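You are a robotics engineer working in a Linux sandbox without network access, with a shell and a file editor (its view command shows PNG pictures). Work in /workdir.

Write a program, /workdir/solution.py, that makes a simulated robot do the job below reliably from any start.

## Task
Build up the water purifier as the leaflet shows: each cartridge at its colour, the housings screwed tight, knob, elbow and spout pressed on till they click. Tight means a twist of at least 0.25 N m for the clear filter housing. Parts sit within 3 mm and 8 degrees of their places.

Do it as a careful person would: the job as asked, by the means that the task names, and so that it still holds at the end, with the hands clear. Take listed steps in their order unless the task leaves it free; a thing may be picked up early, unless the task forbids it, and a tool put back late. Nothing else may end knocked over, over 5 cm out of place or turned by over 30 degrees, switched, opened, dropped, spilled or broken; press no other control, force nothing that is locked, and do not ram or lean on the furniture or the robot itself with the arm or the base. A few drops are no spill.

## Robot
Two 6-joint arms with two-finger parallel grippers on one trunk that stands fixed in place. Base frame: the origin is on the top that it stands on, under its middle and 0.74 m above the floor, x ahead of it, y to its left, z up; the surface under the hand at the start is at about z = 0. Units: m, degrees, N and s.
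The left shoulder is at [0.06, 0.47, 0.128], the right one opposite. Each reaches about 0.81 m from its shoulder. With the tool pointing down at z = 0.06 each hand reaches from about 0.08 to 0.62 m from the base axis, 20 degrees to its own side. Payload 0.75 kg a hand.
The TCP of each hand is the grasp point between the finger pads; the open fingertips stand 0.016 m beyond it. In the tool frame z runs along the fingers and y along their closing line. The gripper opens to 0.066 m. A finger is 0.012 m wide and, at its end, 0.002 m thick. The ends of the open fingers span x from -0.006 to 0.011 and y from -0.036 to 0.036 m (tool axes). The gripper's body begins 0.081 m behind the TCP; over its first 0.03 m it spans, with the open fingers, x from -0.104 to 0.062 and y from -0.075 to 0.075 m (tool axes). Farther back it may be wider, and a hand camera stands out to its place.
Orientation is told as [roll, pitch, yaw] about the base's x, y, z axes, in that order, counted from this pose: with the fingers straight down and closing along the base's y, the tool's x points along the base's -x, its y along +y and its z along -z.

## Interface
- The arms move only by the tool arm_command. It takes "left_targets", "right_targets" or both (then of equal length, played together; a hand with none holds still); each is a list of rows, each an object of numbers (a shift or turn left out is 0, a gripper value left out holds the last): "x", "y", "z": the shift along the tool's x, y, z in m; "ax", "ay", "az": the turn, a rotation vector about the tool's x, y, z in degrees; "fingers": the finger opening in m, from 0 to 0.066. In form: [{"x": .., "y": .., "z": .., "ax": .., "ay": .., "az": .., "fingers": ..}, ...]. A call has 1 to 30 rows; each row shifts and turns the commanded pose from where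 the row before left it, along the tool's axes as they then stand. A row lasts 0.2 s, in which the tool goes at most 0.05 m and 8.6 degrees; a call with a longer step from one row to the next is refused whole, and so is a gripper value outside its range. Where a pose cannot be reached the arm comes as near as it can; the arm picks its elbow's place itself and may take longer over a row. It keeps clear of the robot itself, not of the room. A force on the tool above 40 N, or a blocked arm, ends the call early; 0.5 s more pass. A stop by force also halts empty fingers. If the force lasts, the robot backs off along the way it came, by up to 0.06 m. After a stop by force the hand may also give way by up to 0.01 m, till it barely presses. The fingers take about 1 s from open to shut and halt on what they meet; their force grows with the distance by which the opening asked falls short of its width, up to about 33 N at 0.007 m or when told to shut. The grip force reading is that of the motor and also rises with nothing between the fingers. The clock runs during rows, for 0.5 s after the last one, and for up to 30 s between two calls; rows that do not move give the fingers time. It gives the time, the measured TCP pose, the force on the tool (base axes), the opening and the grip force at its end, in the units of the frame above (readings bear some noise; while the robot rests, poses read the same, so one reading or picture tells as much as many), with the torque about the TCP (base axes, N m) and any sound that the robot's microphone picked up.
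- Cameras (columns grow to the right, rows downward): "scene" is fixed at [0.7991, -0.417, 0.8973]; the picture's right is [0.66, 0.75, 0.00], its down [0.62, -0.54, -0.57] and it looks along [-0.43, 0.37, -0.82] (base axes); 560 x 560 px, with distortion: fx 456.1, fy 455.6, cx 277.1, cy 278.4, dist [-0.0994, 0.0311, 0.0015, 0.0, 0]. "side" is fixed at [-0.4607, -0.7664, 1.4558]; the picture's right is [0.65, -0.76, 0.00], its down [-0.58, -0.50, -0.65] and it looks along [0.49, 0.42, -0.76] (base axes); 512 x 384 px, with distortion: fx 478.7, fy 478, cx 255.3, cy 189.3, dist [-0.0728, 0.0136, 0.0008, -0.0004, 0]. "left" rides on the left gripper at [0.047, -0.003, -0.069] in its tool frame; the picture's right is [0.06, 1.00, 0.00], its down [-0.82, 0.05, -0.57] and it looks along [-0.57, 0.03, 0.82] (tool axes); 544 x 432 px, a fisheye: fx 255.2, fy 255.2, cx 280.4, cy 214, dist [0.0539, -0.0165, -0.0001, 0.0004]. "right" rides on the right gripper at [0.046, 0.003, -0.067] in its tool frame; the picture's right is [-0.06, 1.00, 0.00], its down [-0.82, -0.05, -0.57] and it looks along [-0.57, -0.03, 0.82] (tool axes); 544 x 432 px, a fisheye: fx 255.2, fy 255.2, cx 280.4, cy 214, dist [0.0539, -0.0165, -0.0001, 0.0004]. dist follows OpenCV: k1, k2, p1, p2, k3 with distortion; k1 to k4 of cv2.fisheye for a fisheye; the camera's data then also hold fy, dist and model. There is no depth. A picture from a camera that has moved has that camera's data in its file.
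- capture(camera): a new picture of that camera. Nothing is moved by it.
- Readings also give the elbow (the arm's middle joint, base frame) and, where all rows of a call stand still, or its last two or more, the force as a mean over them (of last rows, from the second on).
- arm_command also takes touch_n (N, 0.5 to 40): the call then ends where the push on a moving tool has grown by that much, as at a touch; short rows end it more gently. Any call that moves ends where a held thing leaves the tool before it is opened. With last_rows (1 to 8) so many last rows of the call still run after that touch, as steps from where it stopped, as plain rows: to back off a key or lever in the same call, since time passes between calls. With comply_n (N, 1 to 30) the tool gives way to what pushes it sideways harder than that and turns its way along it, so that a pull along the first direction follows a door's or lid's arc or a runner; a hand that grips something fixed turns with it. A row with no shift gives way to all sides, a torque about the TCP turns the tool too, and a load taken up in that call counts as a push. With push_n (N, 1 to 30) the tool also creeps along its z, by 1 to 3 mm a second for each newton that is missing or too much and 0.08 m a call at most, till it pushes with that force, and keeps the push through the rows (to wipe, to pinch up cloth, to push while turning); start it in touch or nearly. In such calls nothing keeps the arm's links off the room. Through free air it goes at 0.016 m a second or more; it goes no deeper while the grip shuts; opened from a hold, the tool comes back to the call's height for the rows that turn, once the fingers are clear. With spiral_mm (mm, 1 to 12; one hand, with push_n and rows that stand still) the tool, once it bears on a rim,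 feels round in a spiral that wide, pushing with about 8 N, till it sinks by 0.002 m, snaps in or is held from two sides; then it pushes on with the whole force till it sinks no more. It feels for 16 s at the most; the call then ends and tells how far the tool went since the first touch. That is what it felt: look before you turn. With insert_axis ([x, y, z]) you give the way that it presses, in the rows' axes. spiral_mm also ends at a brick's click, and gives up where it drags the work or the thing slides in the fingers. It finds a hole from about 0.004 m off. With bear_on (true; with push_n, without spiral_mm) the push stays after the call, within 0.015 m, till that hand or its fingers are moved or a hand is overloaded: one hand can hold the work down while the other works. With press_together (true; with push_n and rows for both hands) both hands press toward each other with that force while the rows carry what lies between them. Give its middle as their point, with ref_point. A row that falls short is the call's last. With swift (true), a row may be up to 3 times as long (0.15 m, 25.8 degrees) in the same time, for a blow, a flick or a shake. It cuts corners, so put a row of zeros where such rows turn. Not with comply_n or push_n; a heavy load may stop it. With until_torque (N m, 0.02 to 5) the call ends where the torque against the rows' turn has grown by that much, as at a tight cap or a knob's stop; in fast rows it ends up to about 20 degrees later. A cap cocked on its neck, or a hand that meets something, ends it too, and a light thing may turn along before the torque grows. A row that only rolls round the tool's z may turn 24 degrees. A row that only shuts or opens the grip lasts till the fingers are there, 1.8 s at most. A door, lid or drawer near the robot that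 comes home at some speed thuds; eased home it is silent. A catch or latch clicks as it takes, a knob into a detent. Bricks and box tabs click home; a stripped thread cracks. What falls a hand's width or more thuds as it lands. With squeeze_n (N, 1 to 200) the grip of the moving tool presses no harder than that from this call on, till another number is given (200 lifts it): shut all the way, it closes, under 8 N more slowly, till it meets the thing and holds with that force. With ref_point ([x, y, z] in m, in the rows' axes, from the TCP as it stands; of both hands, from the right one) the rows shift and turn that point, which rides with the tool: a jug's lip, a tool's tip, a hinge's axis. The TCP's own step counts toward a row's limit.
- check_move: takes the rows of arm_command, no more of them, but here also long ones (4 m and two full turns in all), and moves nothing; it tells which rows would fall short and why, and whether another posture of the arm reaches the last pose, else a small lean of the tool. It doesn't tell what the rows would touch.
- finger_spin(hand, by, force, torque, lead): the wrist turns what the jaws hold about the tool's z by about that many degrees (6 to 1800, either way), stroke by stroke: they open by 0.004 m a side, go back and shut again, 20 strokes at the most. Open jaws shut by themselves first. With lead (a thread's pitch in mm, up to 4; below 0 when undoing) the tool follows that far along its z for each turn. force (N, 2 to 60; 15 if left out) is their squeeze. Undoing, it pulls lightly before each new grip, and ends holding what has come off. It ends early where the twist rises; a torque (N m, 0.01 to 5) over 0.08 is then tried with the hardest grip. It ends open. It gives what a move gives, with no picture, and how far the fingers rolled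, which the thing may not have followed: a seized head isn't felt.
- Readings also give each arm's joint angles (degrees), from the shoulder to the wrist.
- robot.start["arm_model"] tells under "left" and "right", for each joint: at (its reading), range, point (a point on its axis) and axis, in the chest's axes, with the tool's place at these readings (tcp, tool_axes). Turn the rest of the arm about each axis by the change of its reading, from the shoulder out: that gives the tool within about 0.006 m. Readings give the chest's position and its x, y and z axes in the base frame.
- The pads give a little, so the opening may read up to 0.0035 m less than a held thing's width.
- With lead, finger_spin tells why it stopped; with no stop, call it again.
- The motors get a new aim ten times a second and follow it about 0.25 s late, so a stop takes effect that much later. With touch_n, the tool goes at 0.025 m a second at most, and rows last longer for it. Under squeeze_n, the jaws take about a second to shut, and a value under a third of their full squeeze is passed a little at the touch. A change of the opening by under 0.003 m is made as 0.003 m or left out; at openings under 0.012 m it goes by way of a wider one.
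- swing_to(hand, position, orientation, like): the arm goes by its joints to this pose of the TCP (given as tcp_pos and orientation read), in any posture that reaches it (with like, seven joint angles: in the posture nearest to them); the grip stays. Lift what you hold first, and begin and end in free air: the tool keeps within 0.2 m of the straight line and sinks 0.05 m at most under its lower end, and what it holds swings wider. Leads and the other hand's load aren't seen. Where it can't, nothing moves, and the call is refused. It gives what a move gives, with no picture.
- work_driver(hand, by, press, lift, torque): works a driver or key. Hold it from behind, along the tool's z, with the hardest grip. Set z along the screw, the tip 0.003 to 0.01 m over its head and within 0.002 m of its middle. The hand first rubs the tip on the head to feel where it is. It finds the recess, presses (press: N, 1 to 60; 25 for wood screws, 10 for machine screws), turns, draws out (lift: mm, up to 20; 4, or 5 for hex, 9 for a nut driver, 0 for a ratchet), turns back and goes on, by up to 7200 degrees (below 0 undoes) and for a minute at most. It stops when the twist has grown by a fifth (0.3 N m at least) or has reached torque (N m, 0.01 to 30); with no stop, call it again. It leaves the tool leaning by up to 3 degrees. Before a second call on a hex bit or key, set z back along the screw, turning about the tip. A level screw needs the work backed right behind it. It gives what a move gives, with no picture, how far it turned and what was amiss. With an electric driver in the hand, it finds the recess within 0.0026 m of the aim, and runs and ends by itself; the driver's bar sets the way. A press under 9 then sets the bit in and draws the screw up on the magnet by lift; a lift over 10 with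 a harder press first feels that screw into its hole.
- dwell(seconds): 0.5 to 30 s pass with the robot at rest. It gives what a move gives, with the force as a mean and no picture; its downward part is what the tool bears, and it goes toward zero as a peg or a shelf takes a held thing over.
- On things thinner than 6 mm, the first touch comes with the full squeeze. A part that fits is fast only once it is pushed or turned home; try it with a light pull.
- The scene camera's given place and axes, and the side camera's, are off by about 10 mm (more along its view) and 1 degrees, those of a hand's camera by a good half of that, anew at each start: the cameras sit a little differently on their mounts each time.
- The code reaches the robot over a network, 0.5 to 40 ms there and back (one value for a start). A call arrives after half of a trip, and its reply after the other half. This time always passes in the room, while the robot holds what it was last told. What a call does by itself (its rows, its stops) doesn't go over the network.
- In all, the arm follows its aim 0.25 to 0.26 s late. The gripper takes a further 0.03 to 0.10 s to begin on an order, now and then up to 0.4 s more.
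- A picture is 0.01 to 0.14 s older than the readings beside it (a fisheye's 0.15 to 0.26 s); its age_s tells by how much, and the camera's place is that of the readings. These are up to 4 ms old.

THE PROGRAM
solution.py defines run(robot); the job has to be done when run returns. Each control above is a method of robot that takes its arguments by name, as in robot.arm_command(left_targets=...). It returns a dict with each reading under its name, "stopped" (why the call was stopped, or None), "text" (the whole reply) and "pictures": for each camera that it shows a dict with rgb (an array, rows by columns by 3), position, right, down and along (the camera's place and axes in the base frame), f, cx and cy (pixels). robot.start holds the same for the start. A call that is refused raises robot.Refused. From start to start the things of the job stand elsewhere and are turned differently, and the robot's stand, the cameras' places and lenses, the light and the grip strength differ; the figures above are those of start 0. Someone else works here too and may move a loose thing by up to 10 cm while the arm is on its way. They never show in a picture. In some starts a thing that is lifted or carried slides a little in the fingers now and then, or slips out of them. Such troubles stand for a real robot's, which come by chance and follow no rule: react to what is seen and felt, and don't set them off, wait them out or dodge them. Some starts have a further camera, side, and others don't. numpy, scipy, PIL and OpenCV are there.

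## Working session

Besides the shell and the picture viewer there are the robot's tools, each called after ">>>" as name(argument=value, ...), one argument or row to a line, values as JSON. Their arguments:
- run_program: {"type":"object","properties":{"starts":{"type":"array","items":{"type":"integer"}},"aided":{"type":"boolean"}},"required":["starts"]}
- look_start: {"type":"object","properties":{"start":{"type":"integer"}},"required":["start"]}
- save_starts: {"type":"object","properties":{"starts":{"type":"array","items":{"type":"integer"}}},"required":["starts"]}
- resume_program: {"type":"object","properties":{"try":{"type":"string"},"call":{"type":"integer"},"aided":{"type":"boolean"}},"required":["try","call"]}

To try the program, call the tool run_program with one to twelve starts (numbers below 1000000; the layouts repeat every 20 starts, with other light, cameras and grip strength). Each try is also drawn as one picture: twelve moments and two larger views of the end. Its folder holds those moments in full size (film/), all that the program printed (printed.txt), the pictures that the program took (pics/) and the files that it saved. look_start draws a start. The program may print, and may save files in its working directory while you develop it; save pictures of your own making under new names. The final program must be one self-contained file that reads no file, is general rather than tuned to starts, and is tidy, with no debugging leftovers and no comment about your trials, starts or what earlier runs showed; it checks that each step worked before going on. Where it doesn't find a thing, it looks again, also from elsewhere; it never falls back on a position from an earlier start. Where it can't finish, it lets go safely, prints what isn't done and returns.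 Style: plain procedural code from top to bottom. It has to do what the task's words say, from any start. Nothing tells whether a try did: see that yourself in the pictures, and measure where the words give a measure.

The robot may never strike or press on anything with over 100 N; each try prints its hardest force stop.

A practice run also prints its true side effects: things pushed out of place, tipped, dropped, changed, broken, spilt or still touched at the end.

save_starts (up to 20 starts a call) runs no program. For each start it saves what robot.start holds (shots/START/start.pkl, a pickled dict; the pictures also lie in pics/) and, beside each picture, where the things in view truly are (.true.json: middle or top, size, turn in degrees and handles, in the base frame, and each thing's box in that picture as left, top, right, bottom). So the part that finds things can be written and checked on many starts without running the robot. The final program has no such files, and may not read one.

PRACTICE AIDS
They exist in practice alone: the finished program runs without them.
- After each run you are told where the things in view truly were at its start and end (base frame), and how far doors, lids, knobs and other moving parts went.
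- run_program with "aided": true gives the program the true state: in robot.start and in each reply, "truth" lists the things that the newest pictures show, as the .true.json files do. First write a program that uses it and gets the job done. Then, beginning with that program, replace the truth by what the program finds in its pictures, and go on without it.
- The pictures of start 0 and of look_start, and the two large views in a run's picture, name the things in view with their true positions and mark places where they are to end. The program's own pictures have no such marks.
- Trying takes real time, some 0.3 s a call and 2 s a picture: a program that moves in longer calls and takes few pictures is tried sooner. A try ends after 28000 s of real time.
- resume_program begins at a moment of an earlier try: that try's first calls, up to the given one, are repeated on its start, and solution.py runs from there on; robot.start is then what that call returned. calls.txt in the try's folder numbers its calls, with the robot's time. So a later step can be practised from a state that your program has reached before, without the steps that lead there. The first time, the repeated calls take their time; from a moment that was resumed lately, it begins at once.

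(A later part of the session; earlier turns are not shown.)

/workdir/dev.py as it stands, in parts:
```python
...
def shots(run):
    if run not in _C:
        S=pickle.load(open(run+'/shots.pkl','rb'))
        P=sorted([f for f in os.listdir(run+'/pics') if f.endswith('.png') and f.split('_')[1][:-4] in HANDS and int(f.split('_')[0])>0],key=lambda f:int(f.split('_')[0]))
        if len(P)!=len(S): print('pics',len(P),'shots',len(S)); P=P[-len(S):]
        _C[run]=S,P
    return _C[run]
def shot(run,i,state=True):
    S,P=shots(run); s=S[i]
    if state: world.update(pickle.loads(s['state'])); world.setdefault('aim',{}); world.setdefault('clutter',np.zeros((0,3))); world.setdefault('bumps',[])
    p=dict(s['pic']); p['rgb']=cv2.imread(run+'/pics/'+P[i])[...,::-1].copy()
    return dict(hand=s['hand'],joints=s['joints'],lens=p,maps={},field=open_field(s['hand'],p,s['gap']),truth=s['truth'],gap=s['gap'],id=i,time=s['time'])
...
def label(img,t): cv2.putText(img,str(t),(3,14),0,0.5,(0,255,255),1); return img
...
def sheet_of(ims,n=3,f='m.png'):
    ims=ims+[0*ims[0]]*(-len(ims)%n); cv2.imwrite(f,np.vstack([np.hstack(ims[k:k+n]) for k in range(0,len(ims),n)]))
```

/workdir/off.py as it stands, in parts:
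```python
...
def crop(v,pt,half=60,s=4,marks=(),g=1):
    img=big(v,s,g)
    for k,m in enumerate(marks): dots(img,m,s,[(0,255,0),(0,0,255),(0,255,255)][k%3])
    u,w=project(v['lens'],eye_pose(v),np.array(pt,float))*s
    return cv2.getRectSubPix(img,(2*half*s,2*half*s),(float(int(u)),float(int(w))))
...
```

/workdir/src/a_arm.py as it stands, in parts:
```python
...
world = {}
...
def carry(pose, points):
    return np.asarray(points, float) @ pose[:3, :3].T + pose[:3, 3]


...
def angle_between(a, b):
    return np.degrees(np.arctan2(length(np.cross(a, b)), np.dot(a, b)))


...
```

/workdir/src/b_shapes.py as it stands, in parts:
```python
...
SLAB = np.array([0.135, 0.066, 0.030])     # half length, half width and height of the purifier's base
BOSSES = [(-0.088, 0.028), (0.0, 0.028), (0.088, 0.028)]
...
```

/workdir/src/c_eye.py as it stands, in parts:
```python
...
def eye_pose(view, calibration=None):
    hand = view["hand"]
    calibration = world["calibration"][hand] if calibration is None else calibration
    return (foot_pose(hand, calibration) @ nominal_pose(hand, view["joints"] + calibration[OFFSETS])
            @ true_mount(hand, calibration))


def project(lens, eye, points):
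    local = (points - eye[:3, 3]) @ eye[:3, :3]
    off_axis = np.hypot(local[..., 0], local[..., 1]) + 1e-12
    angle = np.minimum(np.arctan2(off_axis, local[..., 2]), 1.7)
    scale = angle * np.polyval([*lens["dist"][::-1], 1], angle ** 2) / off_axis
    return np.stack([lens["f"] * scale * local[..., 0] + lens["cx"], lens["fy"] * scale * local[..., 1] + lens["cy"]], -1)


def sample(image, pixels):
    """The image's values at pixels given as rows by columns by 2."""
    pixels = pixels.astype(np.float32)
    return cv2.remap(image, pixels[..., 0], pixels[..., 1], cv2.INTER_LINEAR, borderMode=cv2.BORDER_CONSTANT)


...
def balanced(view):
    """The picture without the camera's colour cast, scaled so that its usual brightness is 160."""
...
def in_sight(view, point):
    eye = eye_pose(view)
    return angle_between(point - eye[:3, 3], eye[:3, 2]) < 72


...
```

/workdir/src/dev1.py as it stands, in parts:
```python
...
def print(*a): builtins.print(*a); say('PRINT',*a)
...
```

```bash
cd /workdir; cat runs/035_start69/out.txt | cut -c1-250; for s in 65 70 71; do echo "=========== $s"; sed -n '/===== knob/,$p' runs/035_start$s/out.txt | cut -c1-200; done
```

```text
 117.0 calibrated 20 rms 0.88 base [387.7  -8.1] -43.9 | true [383. -12.] -44
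 117.0 search #0 hous0:0.41@[ 484. -234.] hous1:0.38@[ 489. -323.] hous0:0.37@[ 507. -401.] oran0:0.62@[479. 344.] blac0:0.55@[503. 188.] whit0:0.46@[471. 267.] ring0:0.91@[313. 200.] ring0:0.89@[312. 288.] ring0:0.87@[312. 376.] stop0:0.92@[439. 199
 117.0 places [250.  -5.   0.] [250.  -0.] -5
 117.0 drag plan 12 12
 141.5   base #36 (0.91, 102) 112 d [-0.   0.3  0. ] 0.1
 159.7 dragged base [250.1   0.1] -4.7 | true [244.   1.] -5
 164.6   base #37 (0.95, 150) 158 d [-1.3  4.4 -0.8] -0.7
 164.6 seek base [248.7   4.5] -5.4 | true [244.   1.] -5
 196.9 calibrated 28 rms 0.88 base [248.3   4.9] -5.4 | true [244.   1.] -5
 241.8 search #46 hous0:0.45@[ 484. -234.] hous0:0.42@[ 507. -401.] hous1:0.38@[ 489. -323.] oran0:0.57@[479. 344.] blac0:0.55@[502. 187.] whit0:0.44@[470. 267.] ring0:0.92@[312. 288.] ring0:0.91@[312. 200.] ring0:0.90@[312. 376.] stop0:0.93@[438. 19
 241.8 labels None
 365.1 calibrated 48 rms 0.90 base [248.5   4.8] -5.4 | true [244.   1.] -5
 365.1 search #62 hous0:0.42@[ 484. -234.] hous0:0.42@[ 507. -401.] hous1:0.38@[ 489. -323.] oran0:0.57@[479. 344.] blac0:0.55@[503. 188.] whit0:0.47@[470. 267.] ring0:0.91@[313. 200.] ring0:0.89@[312. 288.] ring0:0.87@[312. 376.] stop0:0.93@[439. 19
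 365.1 places [250.   0.   0.] [250.  -0.] -5
 414.6 calibrated 56 rms 0.89 base [248.5   4.8] -5.4 | true [244.   1.] -5
 460.7 search #106 hous0:0.45@[ 484. -234.] hous0:0.42@[ 507. -401.] hous1:0.39@[ 488. -323.] oran0:0.56@[479. 344.] blac0:0.55@[503. 187.] whit0:0.47@[470. 267.] ring0:0.91@[313. 200.] ring0:0.89@[312. 288.] ring0:0.89@[312. 376.] stop0:0.94@[439. 1
 460.7 labels None
 585.4 calibrated 76 rms 0.88 base [248.4   4.9] -5.4 | true [244.   1.] -5
 585.4 search #122 hous0:0.43@[ 484. -234.] hous0:0.42@[ 507. -401.] hous1:0.39@[ 489. -323.] oran0:0.61@[480. 345.] blac0:0.55@[503. 187.] whit0:0.48@[471. 267.] ring0:0.91@[313. 200.] ring0:0.89@[312. 288.] ring0:0.86@[312. 376.] stop0:0.93@[439. 1
 585.4 places [250.   0.   0.] [250.  -0.] -5
 636.9 calibrated 84 rms 0.89 base [248.4   4.9] -5.4 | true [244.   1.] -5
 685.2 search #166 hous0:0.43@[ 484. -234.] hous0:0.41@[ 507. -401.] hous1:0.38@[ 489. -323.] oran0:0.58@[479. 344.] blac0:0.54@[503. 188.] whit0:0.46@[470. 267.] ring0:0.91@[313. 200.] ring0:0.89@[313. 288.] ring0:0.88@[312. 376.] stop0:0.93@[439. 1
 685.2 labels None
 685.2 PRINT Stopped: the base could not be set up
 699.8 PRINT Not done: sealing ring 1, sealing ring 2, sealing ring 3, cartridge 1, cartridge 2, cartridge 3, stopper 1, stopper 2, stopper 3, housing 1, housing 2, housing 3, knob, elbow, spout
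 699.8 END cpu 120 calls 427 pics 182
=========== 65
1105.3 ===== knob cpu 62 calls 771 pics 143
1115.1   holders [[449.0, 73.0, 11.0], [388.0, -401.0, 12.0], [472.0, -581.0, 11.0]]
1115.1  examine #143 True knob [ 305.9 -546.9    9.6] y-0 t0 | err [ 0.7  0.3 -0.4] y126.0 t0 share 0.80  
1115.1  plan right cost 1.2 final True tilts 15 15 point [ 0.  0. 15.]
1125.3  picked #145 ('knob', 0.94, 30) knob [ 304.6 -546.8   43.3] y90 t0 | err [ 0.4  0.4 -0.7] y126.0 t0 g 0.0276
1131.2   load #146 [(0.96, 22), (0.96, 22), (0.91, 21)] d [-0.9  0.3  2.5] [ 0.2 -1.5  0. ]
1131.2   base #146 (0.6, 41) 68 d [-0.4  0.2 -0.2] -0.2
1134.8   load #147 [(1.0, 23), (0.96, 22), (0.6, 15)] d [-0.3 -0.   0.5] [ 0.1 -0.1  0. ]
1134.8   base #147 (0.57, 37) 65 d [0.6 0.4 0.4] -0.5
1136.4  lined up onbase [ -0.3 -43.8  61.9] t0.3 | true [ -0.1 -44.2  62. ] y172 t1 z[0.052, 0.072]
1140.9  lowered onbase [  0.2 -43.6  44.9] t0.1 | true [ -0.1 -44.2  45. ] y172 t1 z[0.035, 0.055] F[3.1, 2.7, 5.5] T[-0.29, 0.12, 0.13] g0.0276
1142.3   bear 7 [0.9 0.  0.2] F[1.0, 7.0, 11.3] T[-0.1, 0.28, 0.05] g0.0276 [0.035, 0.054]
1145.5  released onbase [  0.3 -43.7  44.5] t1.1 | true [ -0.1 -44.2  45. ] y171 t0 z[0.035, 0.054]
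1146.5   base #148 (0.6, 44) 73 d [-0.6  1.  -0.7] 0.0
1146.5   sits True [ 0.9 -0.4  1.5] 1
1146.5  placed ('knob', 1.0, 32) onbase [ -0.  -44.   44.5] t0.0 | true [ -0.1 -44.2  45. ] y171 t0 z[0.035, 0.054]
1152.6   bear 7 [0.2 0.7 2.3] F[1.2, 2.4, 11.9] T[0.39, -0.07, -0.01] g0.007 [0.035, 0.054]
1153.5   bear 13 [0.1 0.7 2.2] F[1.1, 4.7, 17.6] T[0.33, -0.26, 0.0] g0.007 [0.035, 0.054]
1154.5   ! arm_command  snap
1154.5   bear 18 [-0.2  0.8  1. ] F[4.3, 11.3, 23.0] T[-0.18, 0.03, 0.04] g0.007 [0.034, 0.053]
1156.5  pushed onbase [ -0.  -44.   43.5] t0.0 | true [ -0.1 -44.2  44. ] y171 t0 z[0.034, 0.053]
1157.5   base #149 (0.65, 31) 48 d [-1.1  1.  -0.7] 0.3
1157.5   sits True [ 1.3 -0.4  0.3] 1
1157.5  CONFIRMED ('knob', 1.0, 25) onbase [ -0.  -44.   43.5] t0.0 | true [ -0.1 -44.2  44. ] y171 t0 z[0.034, 0.053]
1157.5 ===== elbow cpu 64 calls 817 pics 150
1166.2   holders [[449.0, 73.0, 11.0], [388.0, -401.0, 12.0], [472.0, -581.0, 11.0]]
1166.2  examine #150 True elbow [ 381.4 -371.9   11.9] y15 t89 | err [ 2.2  0.3 -0.1] y1.0 t90 share 0.97  
1166.2  plan right cost 9.2 final False tilts 29 60 point [  0. -12.  27.]
1182.8  picked #152 ('elbow', 0.73, 37) elbow [ 381.6 -371.6   45.6] y13 t89 | err [ 2.4 -0.4 -0.4] y2.0 t90 g 0.0401
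1190.7   load #153 [(0.88, 37), (0.48, 20), (0.14, 5)] d [-0.7  0.3  1.8] [-0.1 -0.2 -0.2]
1190.7   base #153 (0.83, 104) 125 d [0.  0.4 0.8] -0.2
1193.6   load #154 [(0.81, 30), (0.64, 23), (0.28, 10)] d [-0.2 -0.   0.7] [-0.1 -0.   0. ]
1193.6   base #154 (0.86, 76) 88 d [0.1 0.  0.6] -0.1
1195.9  lined up onbase [105.1 -56.4  69.1] t0.3 | true [107.3 -55.9  68. ] y-25 t1 z[0.05, 0.086]
1200.7  lowered onbase [105.2 -55.9  53.6] t0.8 | true [107.2 -54.9  53. ] y-25 t2 z[0.034, 0.071] F[1.3, 2.4, 3.6] T[0.03, 0.27, 0.23] g0.0395
1203.7  released onbase [105.2 -55.9  53.6] t0.8 | true [107.1 -53.9  48. ] y-25 t0 z[0.03, 0.066]
1209.6   holders [[449.0, 73.0, 11.0], [388.0, -401.0, 12.0], [472.0, -581.0, 11.0]]
1209.6  examine #155 True elbow [353.9 -66.3  48.5] y-31 t2 | err [-0.4 -2.5  0.5] y-30.0 t0 share 0.96  
1209.6  plan right cost 1.2 final True tilts 15 15 point [ 0.  0. 27.]
1220.6  picked #157 ('elbow', 0.88, 36) elbow [352.8 -66.4  80.5] y-30 t2 | err [-1.5 -1.6  0.5] y-30.0 t3 g 0.0165
1225.1   load #158 [(0.95, 18), (0.95, 19), (0.19, 4)] d [-0.   0.2 -0. ] [-0.  -0.1 -0.1]
1225.1   base #158 (0.93, 53) 57 d [ 0.6 -0.1  0.6] 0.1
1228.1   load #159 [(0.73, 11), (0.36, 5), (0.24, 4)] d [ 0.2 -0.  -0.1] [-0.  -0.3  0.2]
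1228.1   base #159 (0.89, 32) 36 d [0.6 0.2 0.4] 0.4
1228.1  lined up onbase [-111.2  -58.2   66.9] t0.1 | true [-110.6  -55.8   66. ] y1 t2 z[0.047, 0.085]
1233.2   felt 11.4 wanted 6.5 [-0.1  0.1] F[-0.1, 1.7, 13.3] T[-0.51, -0.01, 0.04] g0.0165
1239.1   felt 12.6 wanted 6.5 [-0.1 -0.1] F[-2.1, -5.0, 12.3] T[-0.46, 0.03, 0.08] g0.0165
1246.6  lowered onbase [-111.9  -59.6   50.9] t0.3 | true [-111.5  -56.9   50. ] y1 t2 z[0.032, 0.069] F[-0.2, 1.3, 4.8] T[-0.31, 0.14, -0.02] g0.0165
1247.7   bear 7 [-0.5  0.4  0.4] F[0.6, 6.3, 3.5] T[0.51, -0.15, -0.01] g0.0165 [0.03, 0.068]
1248.9   bear 13 [-0.8  0.3  0. ] F[0.5, 7.7, 11.9] T[0.32, -0.05, 0.03] g0.0165 [0.03, 0.068]
1249.8   bear 18 [-1.  -0.1 -0.2] F[0.6, 10.6, 15.8] T[0.43, -0.25, 0.05] g0.0165 [0.029, 0.068]
1250.8   bear 24 [-1.1 -1.4 -1. ] F[0.3, 10.6, 19.1] T[0.46, -0.15, -0.03] g0.0165 [0.027, 0.068]
1254.0  released onbase [-111.5  -61.3   48.7] t0.7 | true [-110.4  -57.8   49. ] y8 t6 z[0.029, 0.069]
1255.0   base #160 (0.93, 63) 68 d [0.2 0.3 0.6] 0.2
1255.0   sits False [ 1.  -1.6  0.1] [ 1.8 -0.7  6.8]
1260.5   holders [[449.0, 73.0, 11.0], [388.0, -401.0, 12.0], [472.0, -581.0, 11.0], [201.0, 85.0, 11.0]]
1260.5  examine #161 True elbow [137.2 -51.5  50.1] y2 t1 | err [-0.1 -2.7  1.1] y3.0 t6 share 0.97  
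1260.5   sits False [ 1.6 -2.8  2.1] [1.4 0.  7.2]
1260.5 PRINT elbow: it does not sit right
1265.1   base #163 (0.85, 139) 164 d [ 0.1 -0.3  0.2] 0.3
1265.1 seek base [252.4  -1.1] -4.5 | true [250.   0.] -5
1270.2   holders [[449.0, 73.0, 11.0], [388.0, -401.0, 12.0], [472.0, -581.0, 11.0], [201.0, 85.0, 11.0]]
1270.2  examine #164 True elbow [137.5 -51.2  49.6] y3 t3 | err [ 0.1 -2.1  0.6] y3.0 t6 share 0.94  
1270.2   sits False [ 1.5 -1.6  1.6] [ 2.8 -0.3  7.1]
1270.2  plan right cost 1.2 final True tilts 18 15 point [ 0.  0. 27.]
1279.2  picked #166 ('elbow', 0.88, 36) elbow [137.7 -51.9  81.5] y2 t3 | err [ 0.3 -2.8 -0.5] y1.0 t5 g 0.0165
1281.1   load #167 [(1.0, 18), (0.24, 5), (0.24, 5)] d [-1.   0.6 -0.1] [ 0.4 -0.7  0.5]
1281.1   base #167 (0.93, 51) 55 d [0.1 0.5 0.2] 0.3
1284.0   load #168 [(0.69, 11), (0.43, 6), (0.09, 2)] d [ 0.1 -0.1 -0.4] [ 0.2 -0.7  0.7]
1284.0   base #168 (0.97, 36) 37 d [0.2 0.7 0.2] 0.4
1284.0  lined up onbase [-111.3  -57.9   67.1] t0.6 | true [-110.5  -56.8   66. ] y0 t2 z[0.048, 0.085]
1288.0  lowered onbase [-112.2  -57.3   50.1] t0.2 | true [-111.5  -55.9   49. ] y1 t1 z[0.031, 0.068] F[0.1, 1.0, 7.9] T[-0.41, 0.17, 0.0] g0.0165
1289.1   bear 7 [-0.5 -0.1  0.5] F[0.2, 1.6, 9.8] T[0.36, -0.17, 0.01] g0.0165 [0.031, 0.067]
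1290.2   bear 13 [-1.  -0.8  0.2] F[1.5, 10.6, 16.3] T[-0.03, 0.11, 0.07] g0.0165 [0.031, 0.067]
1291.2   bear 18 [-1.3 -1.4  0.1] F[-0.1, 8.4, 18.8] T[0.2, -0.18, 0.04] g0.0165 [0.031, 0.067]
1292.1   bear 24 [-1.7 -4.1 -1.9] F[-0.8, 3.3, 18.8] T[0.47, -0.08, -0.03] g0.0167 [0.029, 0.068]
1295.3  released onbase [-111.8  -60.4   47.6] t1.2 | true [-113.5  -57.1   49. ] y-5 t5 z[0.029, 0.069]
1296.3   base #169 (0.94, 64) 68 d [0.5 0.4 0.5] -0.2
1296.3   sits True [-3.  -1.4  0.5] [ 0.8 -1.6 -4.2]
1296.3  placed ('elbow', 0.66, 27) onbase [-112.   -57.5   49. ] t0.0 | true [-113.5  -57.1   49. ] y-5 t5 z[0.029, 0.069]
1301.6   bear 7 [1.4 0.6 2.7] F[0.2, -3.8, 7.3] T[0.41, -0.11, 0.01] g0.0051 [0.03, 0.068]
1302.5   bear 13 [2.2 0.9 2.3] F[1.2, 3.4, 15.1] T[0.26, -0.05, 0.04] g0.0051 [0.03, 0.068]
1303.4   ! arm_command  snap
1303.4   bear 18 [3.2 1.6 1.3] F[4.2, 12.0, 21.6] T[-0.23, -0.01, 0.08] g0.0051 [0.03, 0.066]
1305.5  pushed onbase [-112.   -57.5   48. ] t0.0 | true [-112.5  -56.    48. ] y-5 t0 z[0.03, 0.066]
1306.5   base #170 (1.0, 43) 43 d [0.3 0.5 0.1] -0.2
1306.5   sits True [-1.5 -0.2 -1. ] [-1.  -1.  -5.8]
1306.5  CONFIRMED ('elbow', 0.72, 28) onbase [-112.   -57.5   48. ] t0.0 | true [-112.5  -56.    48. ] y-5 t0 z[0.03, 0.066]
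1306.5 ===== spout cpu 72 calls 953 pics 171
1313.6   holders [[449.0, 73.0, 11.0], [388.0, -401.0, 12.0], [472.0, -581.0, 11.0], [201.0, 85.0, 11.0]]
1313.6  examine #171 True spout [ 359.  -306.1   73.8] y-90 t3 | err [-1.3 -0.  -2.2] y-90.0 t3 share 0.83  
1313.6  plan right cost 1.1 final True tilts 3 0 point [ 0.  0. 60.]
1325.5  picked #173 ('spout', 0.84, 103) spout [ 359.1 -307.8  105.7] y-90 t2 | err [-1.2  0.3 -4.3] y-91.0 t3 g 0.0078
1333.7   load #174 [(0.88, 23), (0.79, 23), (0.43, 13)] d [-0.1 -0.  -0.1] [-0.   0.3 -0. ]
1333.7   base #174 (0.77, 79) 103 d [0.1 0.3 0. ] -0.3
1337.9   load #175 [(0.96, 25), (0.83, 24), (0.5, 14)] d [-0.1 -0.  -0.3] [-0.   0.2 -0. ]
1337.9   base #175 (0.73, 67) 92 d [-0.3  0.2  0.2] 0.1
1339.6  lined up onbase [111.6 -67.6 112.3] t0.3 | true [112.  -64.5 116. ] y0 t0 z[0.051, 0.182]
1343.4  lowered onbase [111.7 -68.1  92.8] t0.2 | true [112.1 -65.5  97. ] y0 t0 z[0.031, 0.162] F[4.4, 6.4, 6.8] T[-0.26, 0.28, 0.01] g0.0078
1344.7   bear 7 [-0.3 -1.2 -1.2] F[-3.5, -2.8, 7.2] T[0.37, -0.26, -0.02] g0.0078 [0.031, 0.162]
1345.8   bear 13 [-0.3 -2.4 -2.6] F[-1.8, -2.4, 13.6] T[0.29, -0.14, 0.01] g0.0078 [0.03, 0.162]
1346.7   bear 18 [-1.1 -4.8 -9. ] F[5.6, 5.1, 18.4] T[-0.21, 0.16, 0.04] g0.0078 [0.03, 0.162]
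1348.0   ! arm_command  snap
1348.0   bear 24 [ -1.4  -8.3 -13.5] F[-5.0, -8.2, 22.7] T[-1.29, 0.42, 0.09] g0.0078 [0.028, 0.161]
1352.1  released onbase [112.  -71.   81.1] t1.5 | true [112.1 -65.5  95. ] y0 t0 z[0.03, 0.161]
1353.2   base #176 (0.89, 93) 104 d [-0.3 -0.1 -0.7] -0.3
1353.2   sits True [ 0.3  0.2 -2.5] [-0.3  0.3 -0.2]
1353.2  CONFIRMED ('spout', 0.58, 71) onbase [112.6 -67.4  92.8] t0.0 | true [112.1 -65.5  95. ] y0 t0 z[0.03, 0.161]
1356.7 PRINT The purifier is built up.
1356.7 END cpu 74 calls 992 pics 177
=========== 70
1116.6 ===== knob cpu 60 calls 765 pics 140
1125.8   holders [[335.0, -253.0, 11.0]]
1125.8  examine #140 True knob [ 277.4 -262.7   13.4] y-0 t1 | err [ 0.5  0.1 -0.6] y39.0 t0 share 1.00  
1125.8  plan right cost 1.3 final True tilts 15 15 point [ 0.  0. 15.]
1135.9  picked #142 ('knob', 1.0, 38) knob [ 277.8 -263.2   46.6] y91 t1 | err [ 0.9  0.5 -0.4] y40.0 t0 g 0.0274
1141.3   load #143 [(0.96, 26), (1.0, 27), (0.03, 1)] d [-0.2  0.1 -1.1] [-0.  -1.2  0. ]
1141.3   base #143 (0.87, 48) 55 d [0.1 0.6 0.7] -0.2
1143.8   load #144 [(1.0, 27), (1.0, 27), (0.15, 5)] d [ 0.2  0.1 -0.4] [-0.1 -0.3  0. ]
1143.8   base #144 (0.9, 35) 39 d [0.  0.4 1.1] -0.2
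1143.8  lined up onbase [ -0.1 -44.   62.5] t0.4 | true [  0.4 -44.3  62. ] y-5 t2 z[0.052, 0.072]
1151.8  lowered onbase [  0.4 -43.3  45.7] t0.2 | true [  0.3 -43.3  45. ] y-5 t2 z[0.035, 0.055] F[0.7, -0.7, 5.5] T[-0.26, 0.1, -0.05] g0.0274
1153.0   bear 7 [-0.1 -0.3 -0.1] F[0.9, 2.9, 8.6] T[0.33, -0.21, 0.05] g0.0274 [0.034, 0.055]
1155.9  released onbase [ -0.1 -43.8  45.1] t0.5 | true [  0.3 -43.3  45. ] y-6 t0 z[0.035, 0.054]
1156.9   base #145 (0.91, 62) 68 d [0.1 0.2 1.4] -0.1
1156.9   sits True [0.5 0.1 0.2] 0
1156.9  placed ('knob', 0.97, 37) onbase [  0.  -44.   44.5] t0.0 | true [  0.3 -43.3  45. ] y-6 t0 z[0.035, 0.054]
1164.5   bear 7 [0.8 0.7 1.8] F[2.2, 1.9, 11.0] T[0.34, -0.06, 0.01] g0.0069 [0.035, 0.054]
1165.6   bear 13 [1.1 0.6 1.8] F[5.1, 10.7, 18.4] T[-0.1, 0.35, -0.07] g0.0069 [0.035, 0.054]
1166.6   bear 18 [1.4 0.6 1.6] F[2.6, 6.3, 20.0] T[0.46, 0.11, -0.03] g0.0069 [0.035, 0.054]
1167.5   ! arm_command  snap
1167.5   bear 24 [1.2 0.6 0.8] F[4.4, 9.9, 26.4] T[0.15, 0.42, -0.14] g0.0062 [0.034, 0.053]
1169.8  pushed onbase [  0.  -44.   43.5] t0.0 | true [  0.3 -43.3  44. ] y-6 t0 z[0.034, 0.053]
1170.9   base #146 (0.81, 48) 59 d [-0.5  0.1 -0.9] -0.3
1170.9   sits True [ 1.2 -0.1  0.5] 1
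1170.9  CONFIRMED ('knob', 1.0, 27) onbase [  0.  -44.   43.5] t0.0 | true [  0.3 -43.3  44. ] y-6 t0 z[0.034, 0.053]
1170.9 ===== elbow cpu 62 calls 813 pics 147
1179.6   holders [[335.0, -253.0, 11.0]]
1179.6  examine #147 True elbow [ 354.3 -222.3   12.2] y48 t90 | err [1.4 1.4 0.2] y49.0 t90 share 0.85  
1179.6 PRINT elbow: no hand can take it as it lies
1191.2   base #149 (0.79, 107) 135 d [-0.3  0.3 -0.8] -0.0
1191.2 seek base [247.6   2.6] -6.5 | true [250.   2.] -7
1200.5   holders [[335.0, -253.0, 11.0]]
1200.5  examine #150 True elbow [ 354.  -222.4   11.7] y47 t90 | err [ 1.4  1.1 -0.3] y49.0 t90 share 0.83  
1200.5 PRINT elbow: no hand can take it as it lies
1212.9   base #152 (0.81, 111) 137 d [-0.3 -0.2 -0.7] -0.0
1212.9 seek base [247.3   2.4] -6.5 | true [250.   2.] -7
1222.0   holders [[335.0, -253.0, 11.0]]
1222.0  examine #153 True elbow [ 354.1 -222.4   12. ] y43 t91 | err [1.8 1.2 0. ] y49.0 t90 share 0.86  
1222.0 PRINT elbow: no hand can take it as it lies
1234.4   base #155 (0.8, 108) 135 d [-0.   0.  -0.9] 0.0
1234.4 seek base [247.3   2.4] -6.5 | true [250.   2.] -7
1243.6   holders [[335.0, -253.0, 11.0]]
1243.6  examine #156 True elbow [ 354.3 -222.2   12.4] y44 t91 | err [2.  1.4 0.4] y49.0 t90 share 0.89  
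1243.6 PRINT elbow: no hand can take it as it lies
1256.0   base #158 (0.74, 102) 138 d [ 0.1 -0.1 -0.7] -0.0
1256.0 seek base [247.4   2.3] -6.5 | true [250.   2.] -7
1265.2   holders [[335.0, -253.0, 11.0]]
1265.2  examine #159 True elbow [ 354.3 -222.6   11.7] y43 t91 | err [ 1.9  1.1 -0.3] y49.0 t90 share 0.90  
1265.2 PRINT elbow: no hand can take it as it lies
1277.6   base #161 (0.78, 105) 135 d [ 0.2  0.5 -0.9] 0.1
1277.6 seek base [247.6   2.8] -6.4 | true [250.   2.] -7
1277.6 PRINT Stopped: it could not be fitted
1279.4 PRINT Not done: elbow, spout
1279.4 END cpu 85 calls 874 pics 162
=========== 71
1178.6 ===== knob cpu 66 calls 820 pics 150
1187.7   holders [[430.0, -213.0, 11.0], [242.0, -450.0, 11.0], [401.0, -259.0, 11.0], [303.0, -450.0, 11.0], [329.0, -299.0, 12.0]]
1187.7  examine #150 True knob [ 241.2 -290.6   13.7] y-0 t1 | err [ 0.2  0.6 -0.3] y-174.0 t0 share 1.00  
1187.7  plan right cost 1.2 final True tilts 14 15 point [ 0.  0. 15.]
1199.0  picked #152 ('knob', 0.97, 39) knob [ 241.3 -290.7   47.8] y105 t1 | err [ 0.3  0.5 -0.2] y-174.0 t0 g 0.0273
1204.4   load #153 [(0.93, 25), (0.96, 26), (0.06, 2)] d [-0.1 -0.1 -0.5] [ 0.1 -1.8 -0. ]
1204.4   base #153 (0.82, 47) 57 d [0.8 0.8 0.6] -0.2
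1208.3   load #154 [(0.96, 26), (0.96, 26), (0.16, 5)] d [0.1 0.  0. ] [ 0.1 -1.3 -0. ]
1208.3   base #154 (0.92, 44) 48 d [1.1 1.  1.3] -0.0
1211.5  lined up onbase [  0.1 -42.8  63. ] t0.1 | true [ -1.9 -44.2  63. ] y124 t2 z[0.053, 0.073]
1217.4  lowered onbase [  1.2 -42.9  45.5] t0.1 | true [ -0.9 -44.2  45. ] y125 t2 z[0.035, 0.055] F[0.3, 1.3, 3.5] T[-0.29, -0.04, -0.01] g0.0273
1218.5   bear 7 [ 0.5 -0.1 -0.2] F[2.2, 5.0, 7.5] T[0.22, -0.11, 0.01] g0.0273 [0.034, 0.055]
1221.3  released onbase [  1.2 -43.2  44.9] t0.6 | true [  0.1 -44.1  45. ] y124 t0 z[0.035, 0.054]
1222.3   base #155 (0.76, 55) 72 d [1.3 0.7 1.2] -0.1
1222.3   sits True [ 0.4  0.1 -0.3] 1
1222.3  placed ('knob', 0.97, 37) onbase [  0.  -44.   44.5] t0.0 | true [  0.1 -44.1  45. ] y124 t0 z[0.035, 0.054]
1229.2   bear 7 [-0.4 -0.1  0.8] F[2.7, 8.2, 11.6] T[-0.16, 0.31, -0.09] g0.0064 [0.035, 0.054]
1230.3   bear 13 [-0.8 -0.3  0.6] F[1.1, 3.0, 16.5] T[0.14, 0.24, -0.03] g0.0064 [0.035, 0.054]
1231.2   ! arm_command  snap
1231.2   bear 18 [-1.1 -0.3 -0.1] F[1.7, 7.9, 22.7] T[0.11, 0.52, -0.15] g0.0064 [0.034, 0.053]
1233.3  pushed onbase [  0.  -44.   43.5] t0.0 | true [  0.1 -44.1  44. ] y124 t0 z[0.034, 0.053]
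1234.3   base #156 (0.59, 30) 51 d [-1.   0.8 -1.1] 0.0
1234.3   sits True [ 2.  -0.6  0.2] 1
1234.3  CONFIRMED ('knob', 1.0, 28) onbase [  0.  -44.   43.5] t0.0 | true [  0.1 -44.1  44. ] y124 t0 z[0.034, 0.053]
1234.3 ===== elbow cpu 69 calls 871 pics 157
1242.8   holders [[430.0, -213.0, 11.0], [242.0, -450.0, 11.0], [401.0, -259.0, 11.0], [303.0, -450.0, 11.0], [329.0, -299.0, 12.0]]
1242.8  examine #157 True elbow [ 350.7 -267.5   11.3] y-86 t90 | err [ 0.7 -1.3 -0.7] y-89.0 t90 share 0.84  
1242.8  plan right cost 20.6 final False tilts 6 6 point [  0. -19.  27.]
1254.9  picked #159 ('elbow', 0.67, 22) elbow [ 352.5 -266.7   43.6] y-88 t90 | err [ 0.5 -1.5 -1.4] y-86.0 t90 g 0.0116
1257.5   load #160 [(0.0, 0), (0.0, 0), (0.0, 0)] d [0. 0. 0.] [0. 0. 0.]
1259.5  lined up onbase [  21.4 -350.2   26.6] t90.0 | true [  18.5 -350.6   28. ] y-143 t90 z[0.017, 0.039]
1260.8  lowered onbase [  19.8 -351.1   10.7] t90.1 | true [  16.5 -350.7   12. ] y-145 t90 z[0.001, 0.023] F[-1.1, 0.3, 7.0] T[-0.12, 0.22, -0.07] g0.0116
1263.5  released onbase [  19.8 -351.1   10.7] t90.1 | true [  16.5 -350.7   12. ] y-145 t90 z[0.001, 0.023]
1269.4   holders [[430.0, -213.0, 11.0], [242.0, -450.0, 11.0], [401.0, -259.0, 11.0], [303.0, -450.0, 11.0], [329.0, -299.0, 12.0]]
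1269.4  examine #161 True elbow [ 238.4 -350.7   11.7] y-163 t91 | err [-1.6 -0.5 -0.3] y-149.0 t90 share 0.93  
1269.4  plan right cost 9.3 final False tilts 32 60 point [  0. -12.  27.]
1289.0  picked #163 ('elbow', 0.86, 44) elbow [ 238.2 -345.6   41.2] y-151 t90 | err [-1.8  1.6  0.2] y-143.0 t89 g 0.04
1296.2   load #164 [(0.81, 34), (0.46, 19), (0.18, 8)] d [0.7 0.3 0.3] [ 0.2 -1.2 -0.1]
1296.2   base #164 (0.0, 0) 0.0 d [0. 0. 0.] 0.0
1301.3   load #165 [(0.74, 31), (0.26, 11), (0.17, 6)] d [-0.   0.1 -0.1] [-0.  -0.3  0.2]
1301.3   base #165 (0.0, 0) 0.0 d [0. 0. 0.] 0.0
1303.5  lined up onbase [-118.7  -55.5   69.6] t0.2 | true [-119.5  -54.5   69. ] y-30 t1 z[0.051, 0.087]
1308.0  lowered onbase [-118.   -55.2   51.5] t0.4 | true [-118.5  -54.4   51. ] y-31 t2 z[0.032, 0.069] F[1.2, 0.0, 2.3] T[-0.08, 0.15, 0.27] g0.04
1311.0  released onbase [-118.   -55.2   51.5] t0.4 | true [-118.4  -55.4   49. ] y-30 t5 z[0.029, 0.069]
1323.7   holders [[430.0, -213.0, 11.0], [242.0, -450.0, 11.0], [401.0, -259.0, 11.0], [303.0, -450.0, 11.0], [329.0, -299.0, 12.0]]
1323.7  examine #166 True elbow [126.4 -46.5  49.3] y-35 t2 | err [ 0.4 -0.3  0.3] y-34.0 t5 share 0.87  
1323.7  plan right cost 1.3 final True tilts 17 15 point [ 0.  0. 27.]
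1337.4  picked #168 ('elbow', 0.98, 41) elbow [125.3 -47.5  81. ] y-34 t2 | err [-2.7 -0.3 -1. ] y-23.0 t3 g 0.0165
1339.6   load #169 [(0.67, 12), (0.09, 2), (0.14, 3)] d [-1.2 -0.2 -0.9] [ 0.1 -1.1  0. ]
1339.6   base #169 (0.93, 79) 85 d [0.9 0.2 0.9] 0.1
1344.0   load #170 [(0.73, 11), (0.23, 3), (0.07, 1)] d [ 0.1  0.4 -0.1] [-0.1 -0.8 -0. ]
1344.0   base #170 (0.87, 45) 52 d [1.5 0.4 0.5] 0.2
1345.5  lined up onbase [-111.2  -56.7   67.5] t0.1 | true [-110.5  -53.8   67. ] y11 t0 z[0.049, 0.085]
1353.0  lowered onbase [-111.   -57.3   50.1] t0.2 | true [-110.4  -54.8   49. ] y11 t0 z[0.031, 0.068] F[-0.4, 0.3, 7.0] T[-0.35, -0.03, 0.04] g0.0165
1354.2   bear 7 [-0.3 -0.6  0.2] F[0.6, 3.1, 10.3] T[0.35, 0.15, -0.1] g0.0165 [0.031, 0.067]
1355.3   bear 13 [-0.7 -1.4 -0. ] F[2.0, 3.9, 15.2] T[0.34, 0.21, -0.09] g0.0165 [0.031, 0.067]
1356.2   bear 18 [-1.  -2.4 -0.1] F[1.4, 4.7, 19.1] T[0.28, 0.21, -0.14] g0.0165 [0.031, 0.067]
1357.1   ! arm_command  snap
1357.1   bear 24 [-1.4 -3.3 -1.4] F[0.1, 7.0, 22.5] T[0.01, 0.14, -0.12] g0.0165 [0.029, 0.067]
1360.3  released onbase [-111.6  -58.7   48.4] t0.7 | true [-110.4  -55.8   48. ] y11 t0 z[0.03, 0.066]
1361.3   base #171 (0.92, 71) 77 d [1.3 0.6 0.7] 0.1
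1361.3   sits False [ 2.6 -0.1 -0.5] [ 0.5 -1.1 11.1]
1366.7   holders [[430.0, -213.0, 11.0], [242.0, -450.0, 11.0], [401.0, -259.0, 11.0], [303.0, -450.0, 11.0], [329.0, -299.0, 12.0]]
1366.7  examine #172 True elbow [132.6 -47.4  47.9] y-6 t1 | err [-1.4 -0.2 -0.1] y7.0 t0 share 0.80  
1366.7   sits True [ 1.  -0.  -0.1] [ 0.1 -0.8 -1.6]
1366.7  CONFIRMED ('holder', 0.14, 5) onbase [-111.   -57.5   47.9] t0.8 | true [-110.4  -55.8   48. ] y11 t0 z[0.03, 0.066]
1366.7 ===== spout cpu 80 calls 983 pics 174
1375.2   holders [[430.0, -213.0, 11.0], [242.0, -450.0, 11.0], [401.0, -259.0, 11.0], [303.0, -450.0, 11.0], [329.0, -299.0, 12.0]]
1375.2  examine #174 True spout [ 302.5 -203.    74. ] y-91 t4 | err [-1.5  1.2 -2. ] y-90.0 t3 share 0.84  
1375.2  plan right cost 1.0 final True tilts 4 0 point [ 0.  0. 60.]
1390.2  picked #176 ('spout', 0.92, 116) spout [ 302.6 -202.6  108.1] y-90 t3 | err [-1.4  0.5 -1.9] y-90.0 t3 g 0.0078
1398.1   load #177 [(0.76, 22), (0.67, 22), (0.32, 12)] d [ 0.1 -0.1  0.5] [ 0.  -0.2 -0.1]
1398.1   base #177 (0.71, 71) 100 d [1.  0.5 0.1] -0.4
1403.2   load #178 [(0.93, 27), (0.76, 25), (0.33, 11)] d [0.1 0.  0. ] [-0.  -0.3  0. ]
1403.2   base #178 (0.68, 67) 99 d [1.1 0.9 0.7] 0.1
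1406.1  lined up onbase [112.6 -68.3 110.6] t0.2 | true [111.  -68.4 113. ] y-1 t0 z[0.048, 0.179]
1412.2  lowered onbase [112.9 -66.6  93.6] t0.2 | true [110.9 -66.4  97. ] y-2 t1 z[0.031, 0.163] F[6.6, 10.0, 4.8] T[-0.22, 0.09, -0.03] g0.0078
1413.5   bear 7 [-0.6  0.1 -1. ] F[6.4, 11.0, 13.7] T[-0.03, 0.3, -0.01] g0.0078 [0.031, 0.162]
1414.6   ! arm_command  snap
1414.6   bear 13 [-0.6 -0.4 -2.4] F[-2.2, -3.0, 13.7] T[0.34, -0.08, -0.03] g0.0078 [0.03, 0.161]
1418.6  released onbase [112.9 -67.5  92. ] t0.1 | true [111.  -67.4  95. ] y-2 t0 z[0.03, 0.161]
1419.6   base #179 (0.77, 88) 114 d [ 0.9 -0.2 -0.6] -0.2
1419.6   sits True [-0.9 -0.2 -0.5] [-0.5  0.6 -1.5]
1419.6  CONFIRMED ('spout', 0.56, 67) onbase [111.3 -67.6  92.8] t0.0 | true [111.  -67.4  95. ] y-2 t0 z[0.03, 0.161]
1422.3 PRINT The purifier is built up.
1422.3 END cpu 81 calls 1028 pics 180
```

```bash
cd /workdir && cat > t52.py <<'E'
exec(open('dev.py').read())
R='runs/035_start69'
V=[shot(R,i) for i in range(38,62)]
world.update(pickle.loads(shots(R)[0][62]['state']))
patch = np.mgrid[-0.025:0.0251:0.001, 0:1, 0.013:0.0211:0.001].reshape(3, 1, -1).T.reshape(1, -1, 3)
ims=[]
for x,_ in BOSSES:
    points=carry(world["base"], patch + [x, -SLAB[1], 0])
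    for view in V:
        pixels = project(view["lens"], eye_pose(view), points)
        a=angle_between(eye_pose(view)[:3, 3] - points[0].mean(0), -world["base"][:3, 1])
        if a<66 and in_sight(view, points[0, 0]):
            print(x,view['id'],round(a),sample(view["field"], pixels).min(),np.median(sample(balanced(view), pixels)[0], 0))
            if x==0: ims.append(label(crop(view,points[0].mean(0),100,2,[pixels[0,::20]]),view['id']))
sheet_of(ims[:8],4)
E
python3 t52.py
```

```text
-0.088 56 59 0.0 [0.542 0.356 0.478]
-0.088 57 50 0.0 [97.399 81.174 65.467]
-0.088 58 53 0.0 [98.271 81.636 67.506]
0.0 44 64 1.0 [70.191 59.645 50.468]
0.0 54 39 0.0 [1.383 1.158 1.522]
0.0 55 44 0.0 [0. 0. 0.]
0.0 56 56 0.0 [59.5   49.883 42.208]
0.0 57 48 1.0 [61.277 51.944 44.702]
0.0 58 52 0.0 [14.572  9.996  8.55 ]
0.088 44 63 0.0 [42.282  6.455  0.   ]
0.088 54 39 0.0 [84.092 30.989  6.418]
0.088 55 41 0.0 [2.35  1.167 0.903]
0.088 56 53 1.0 [86.763 31.941  7.213]
0.088 57 47 0.0 [91.078 34.871  8.553]
0.088 58 53 1.0 [78.817 27.303  7.949]
```

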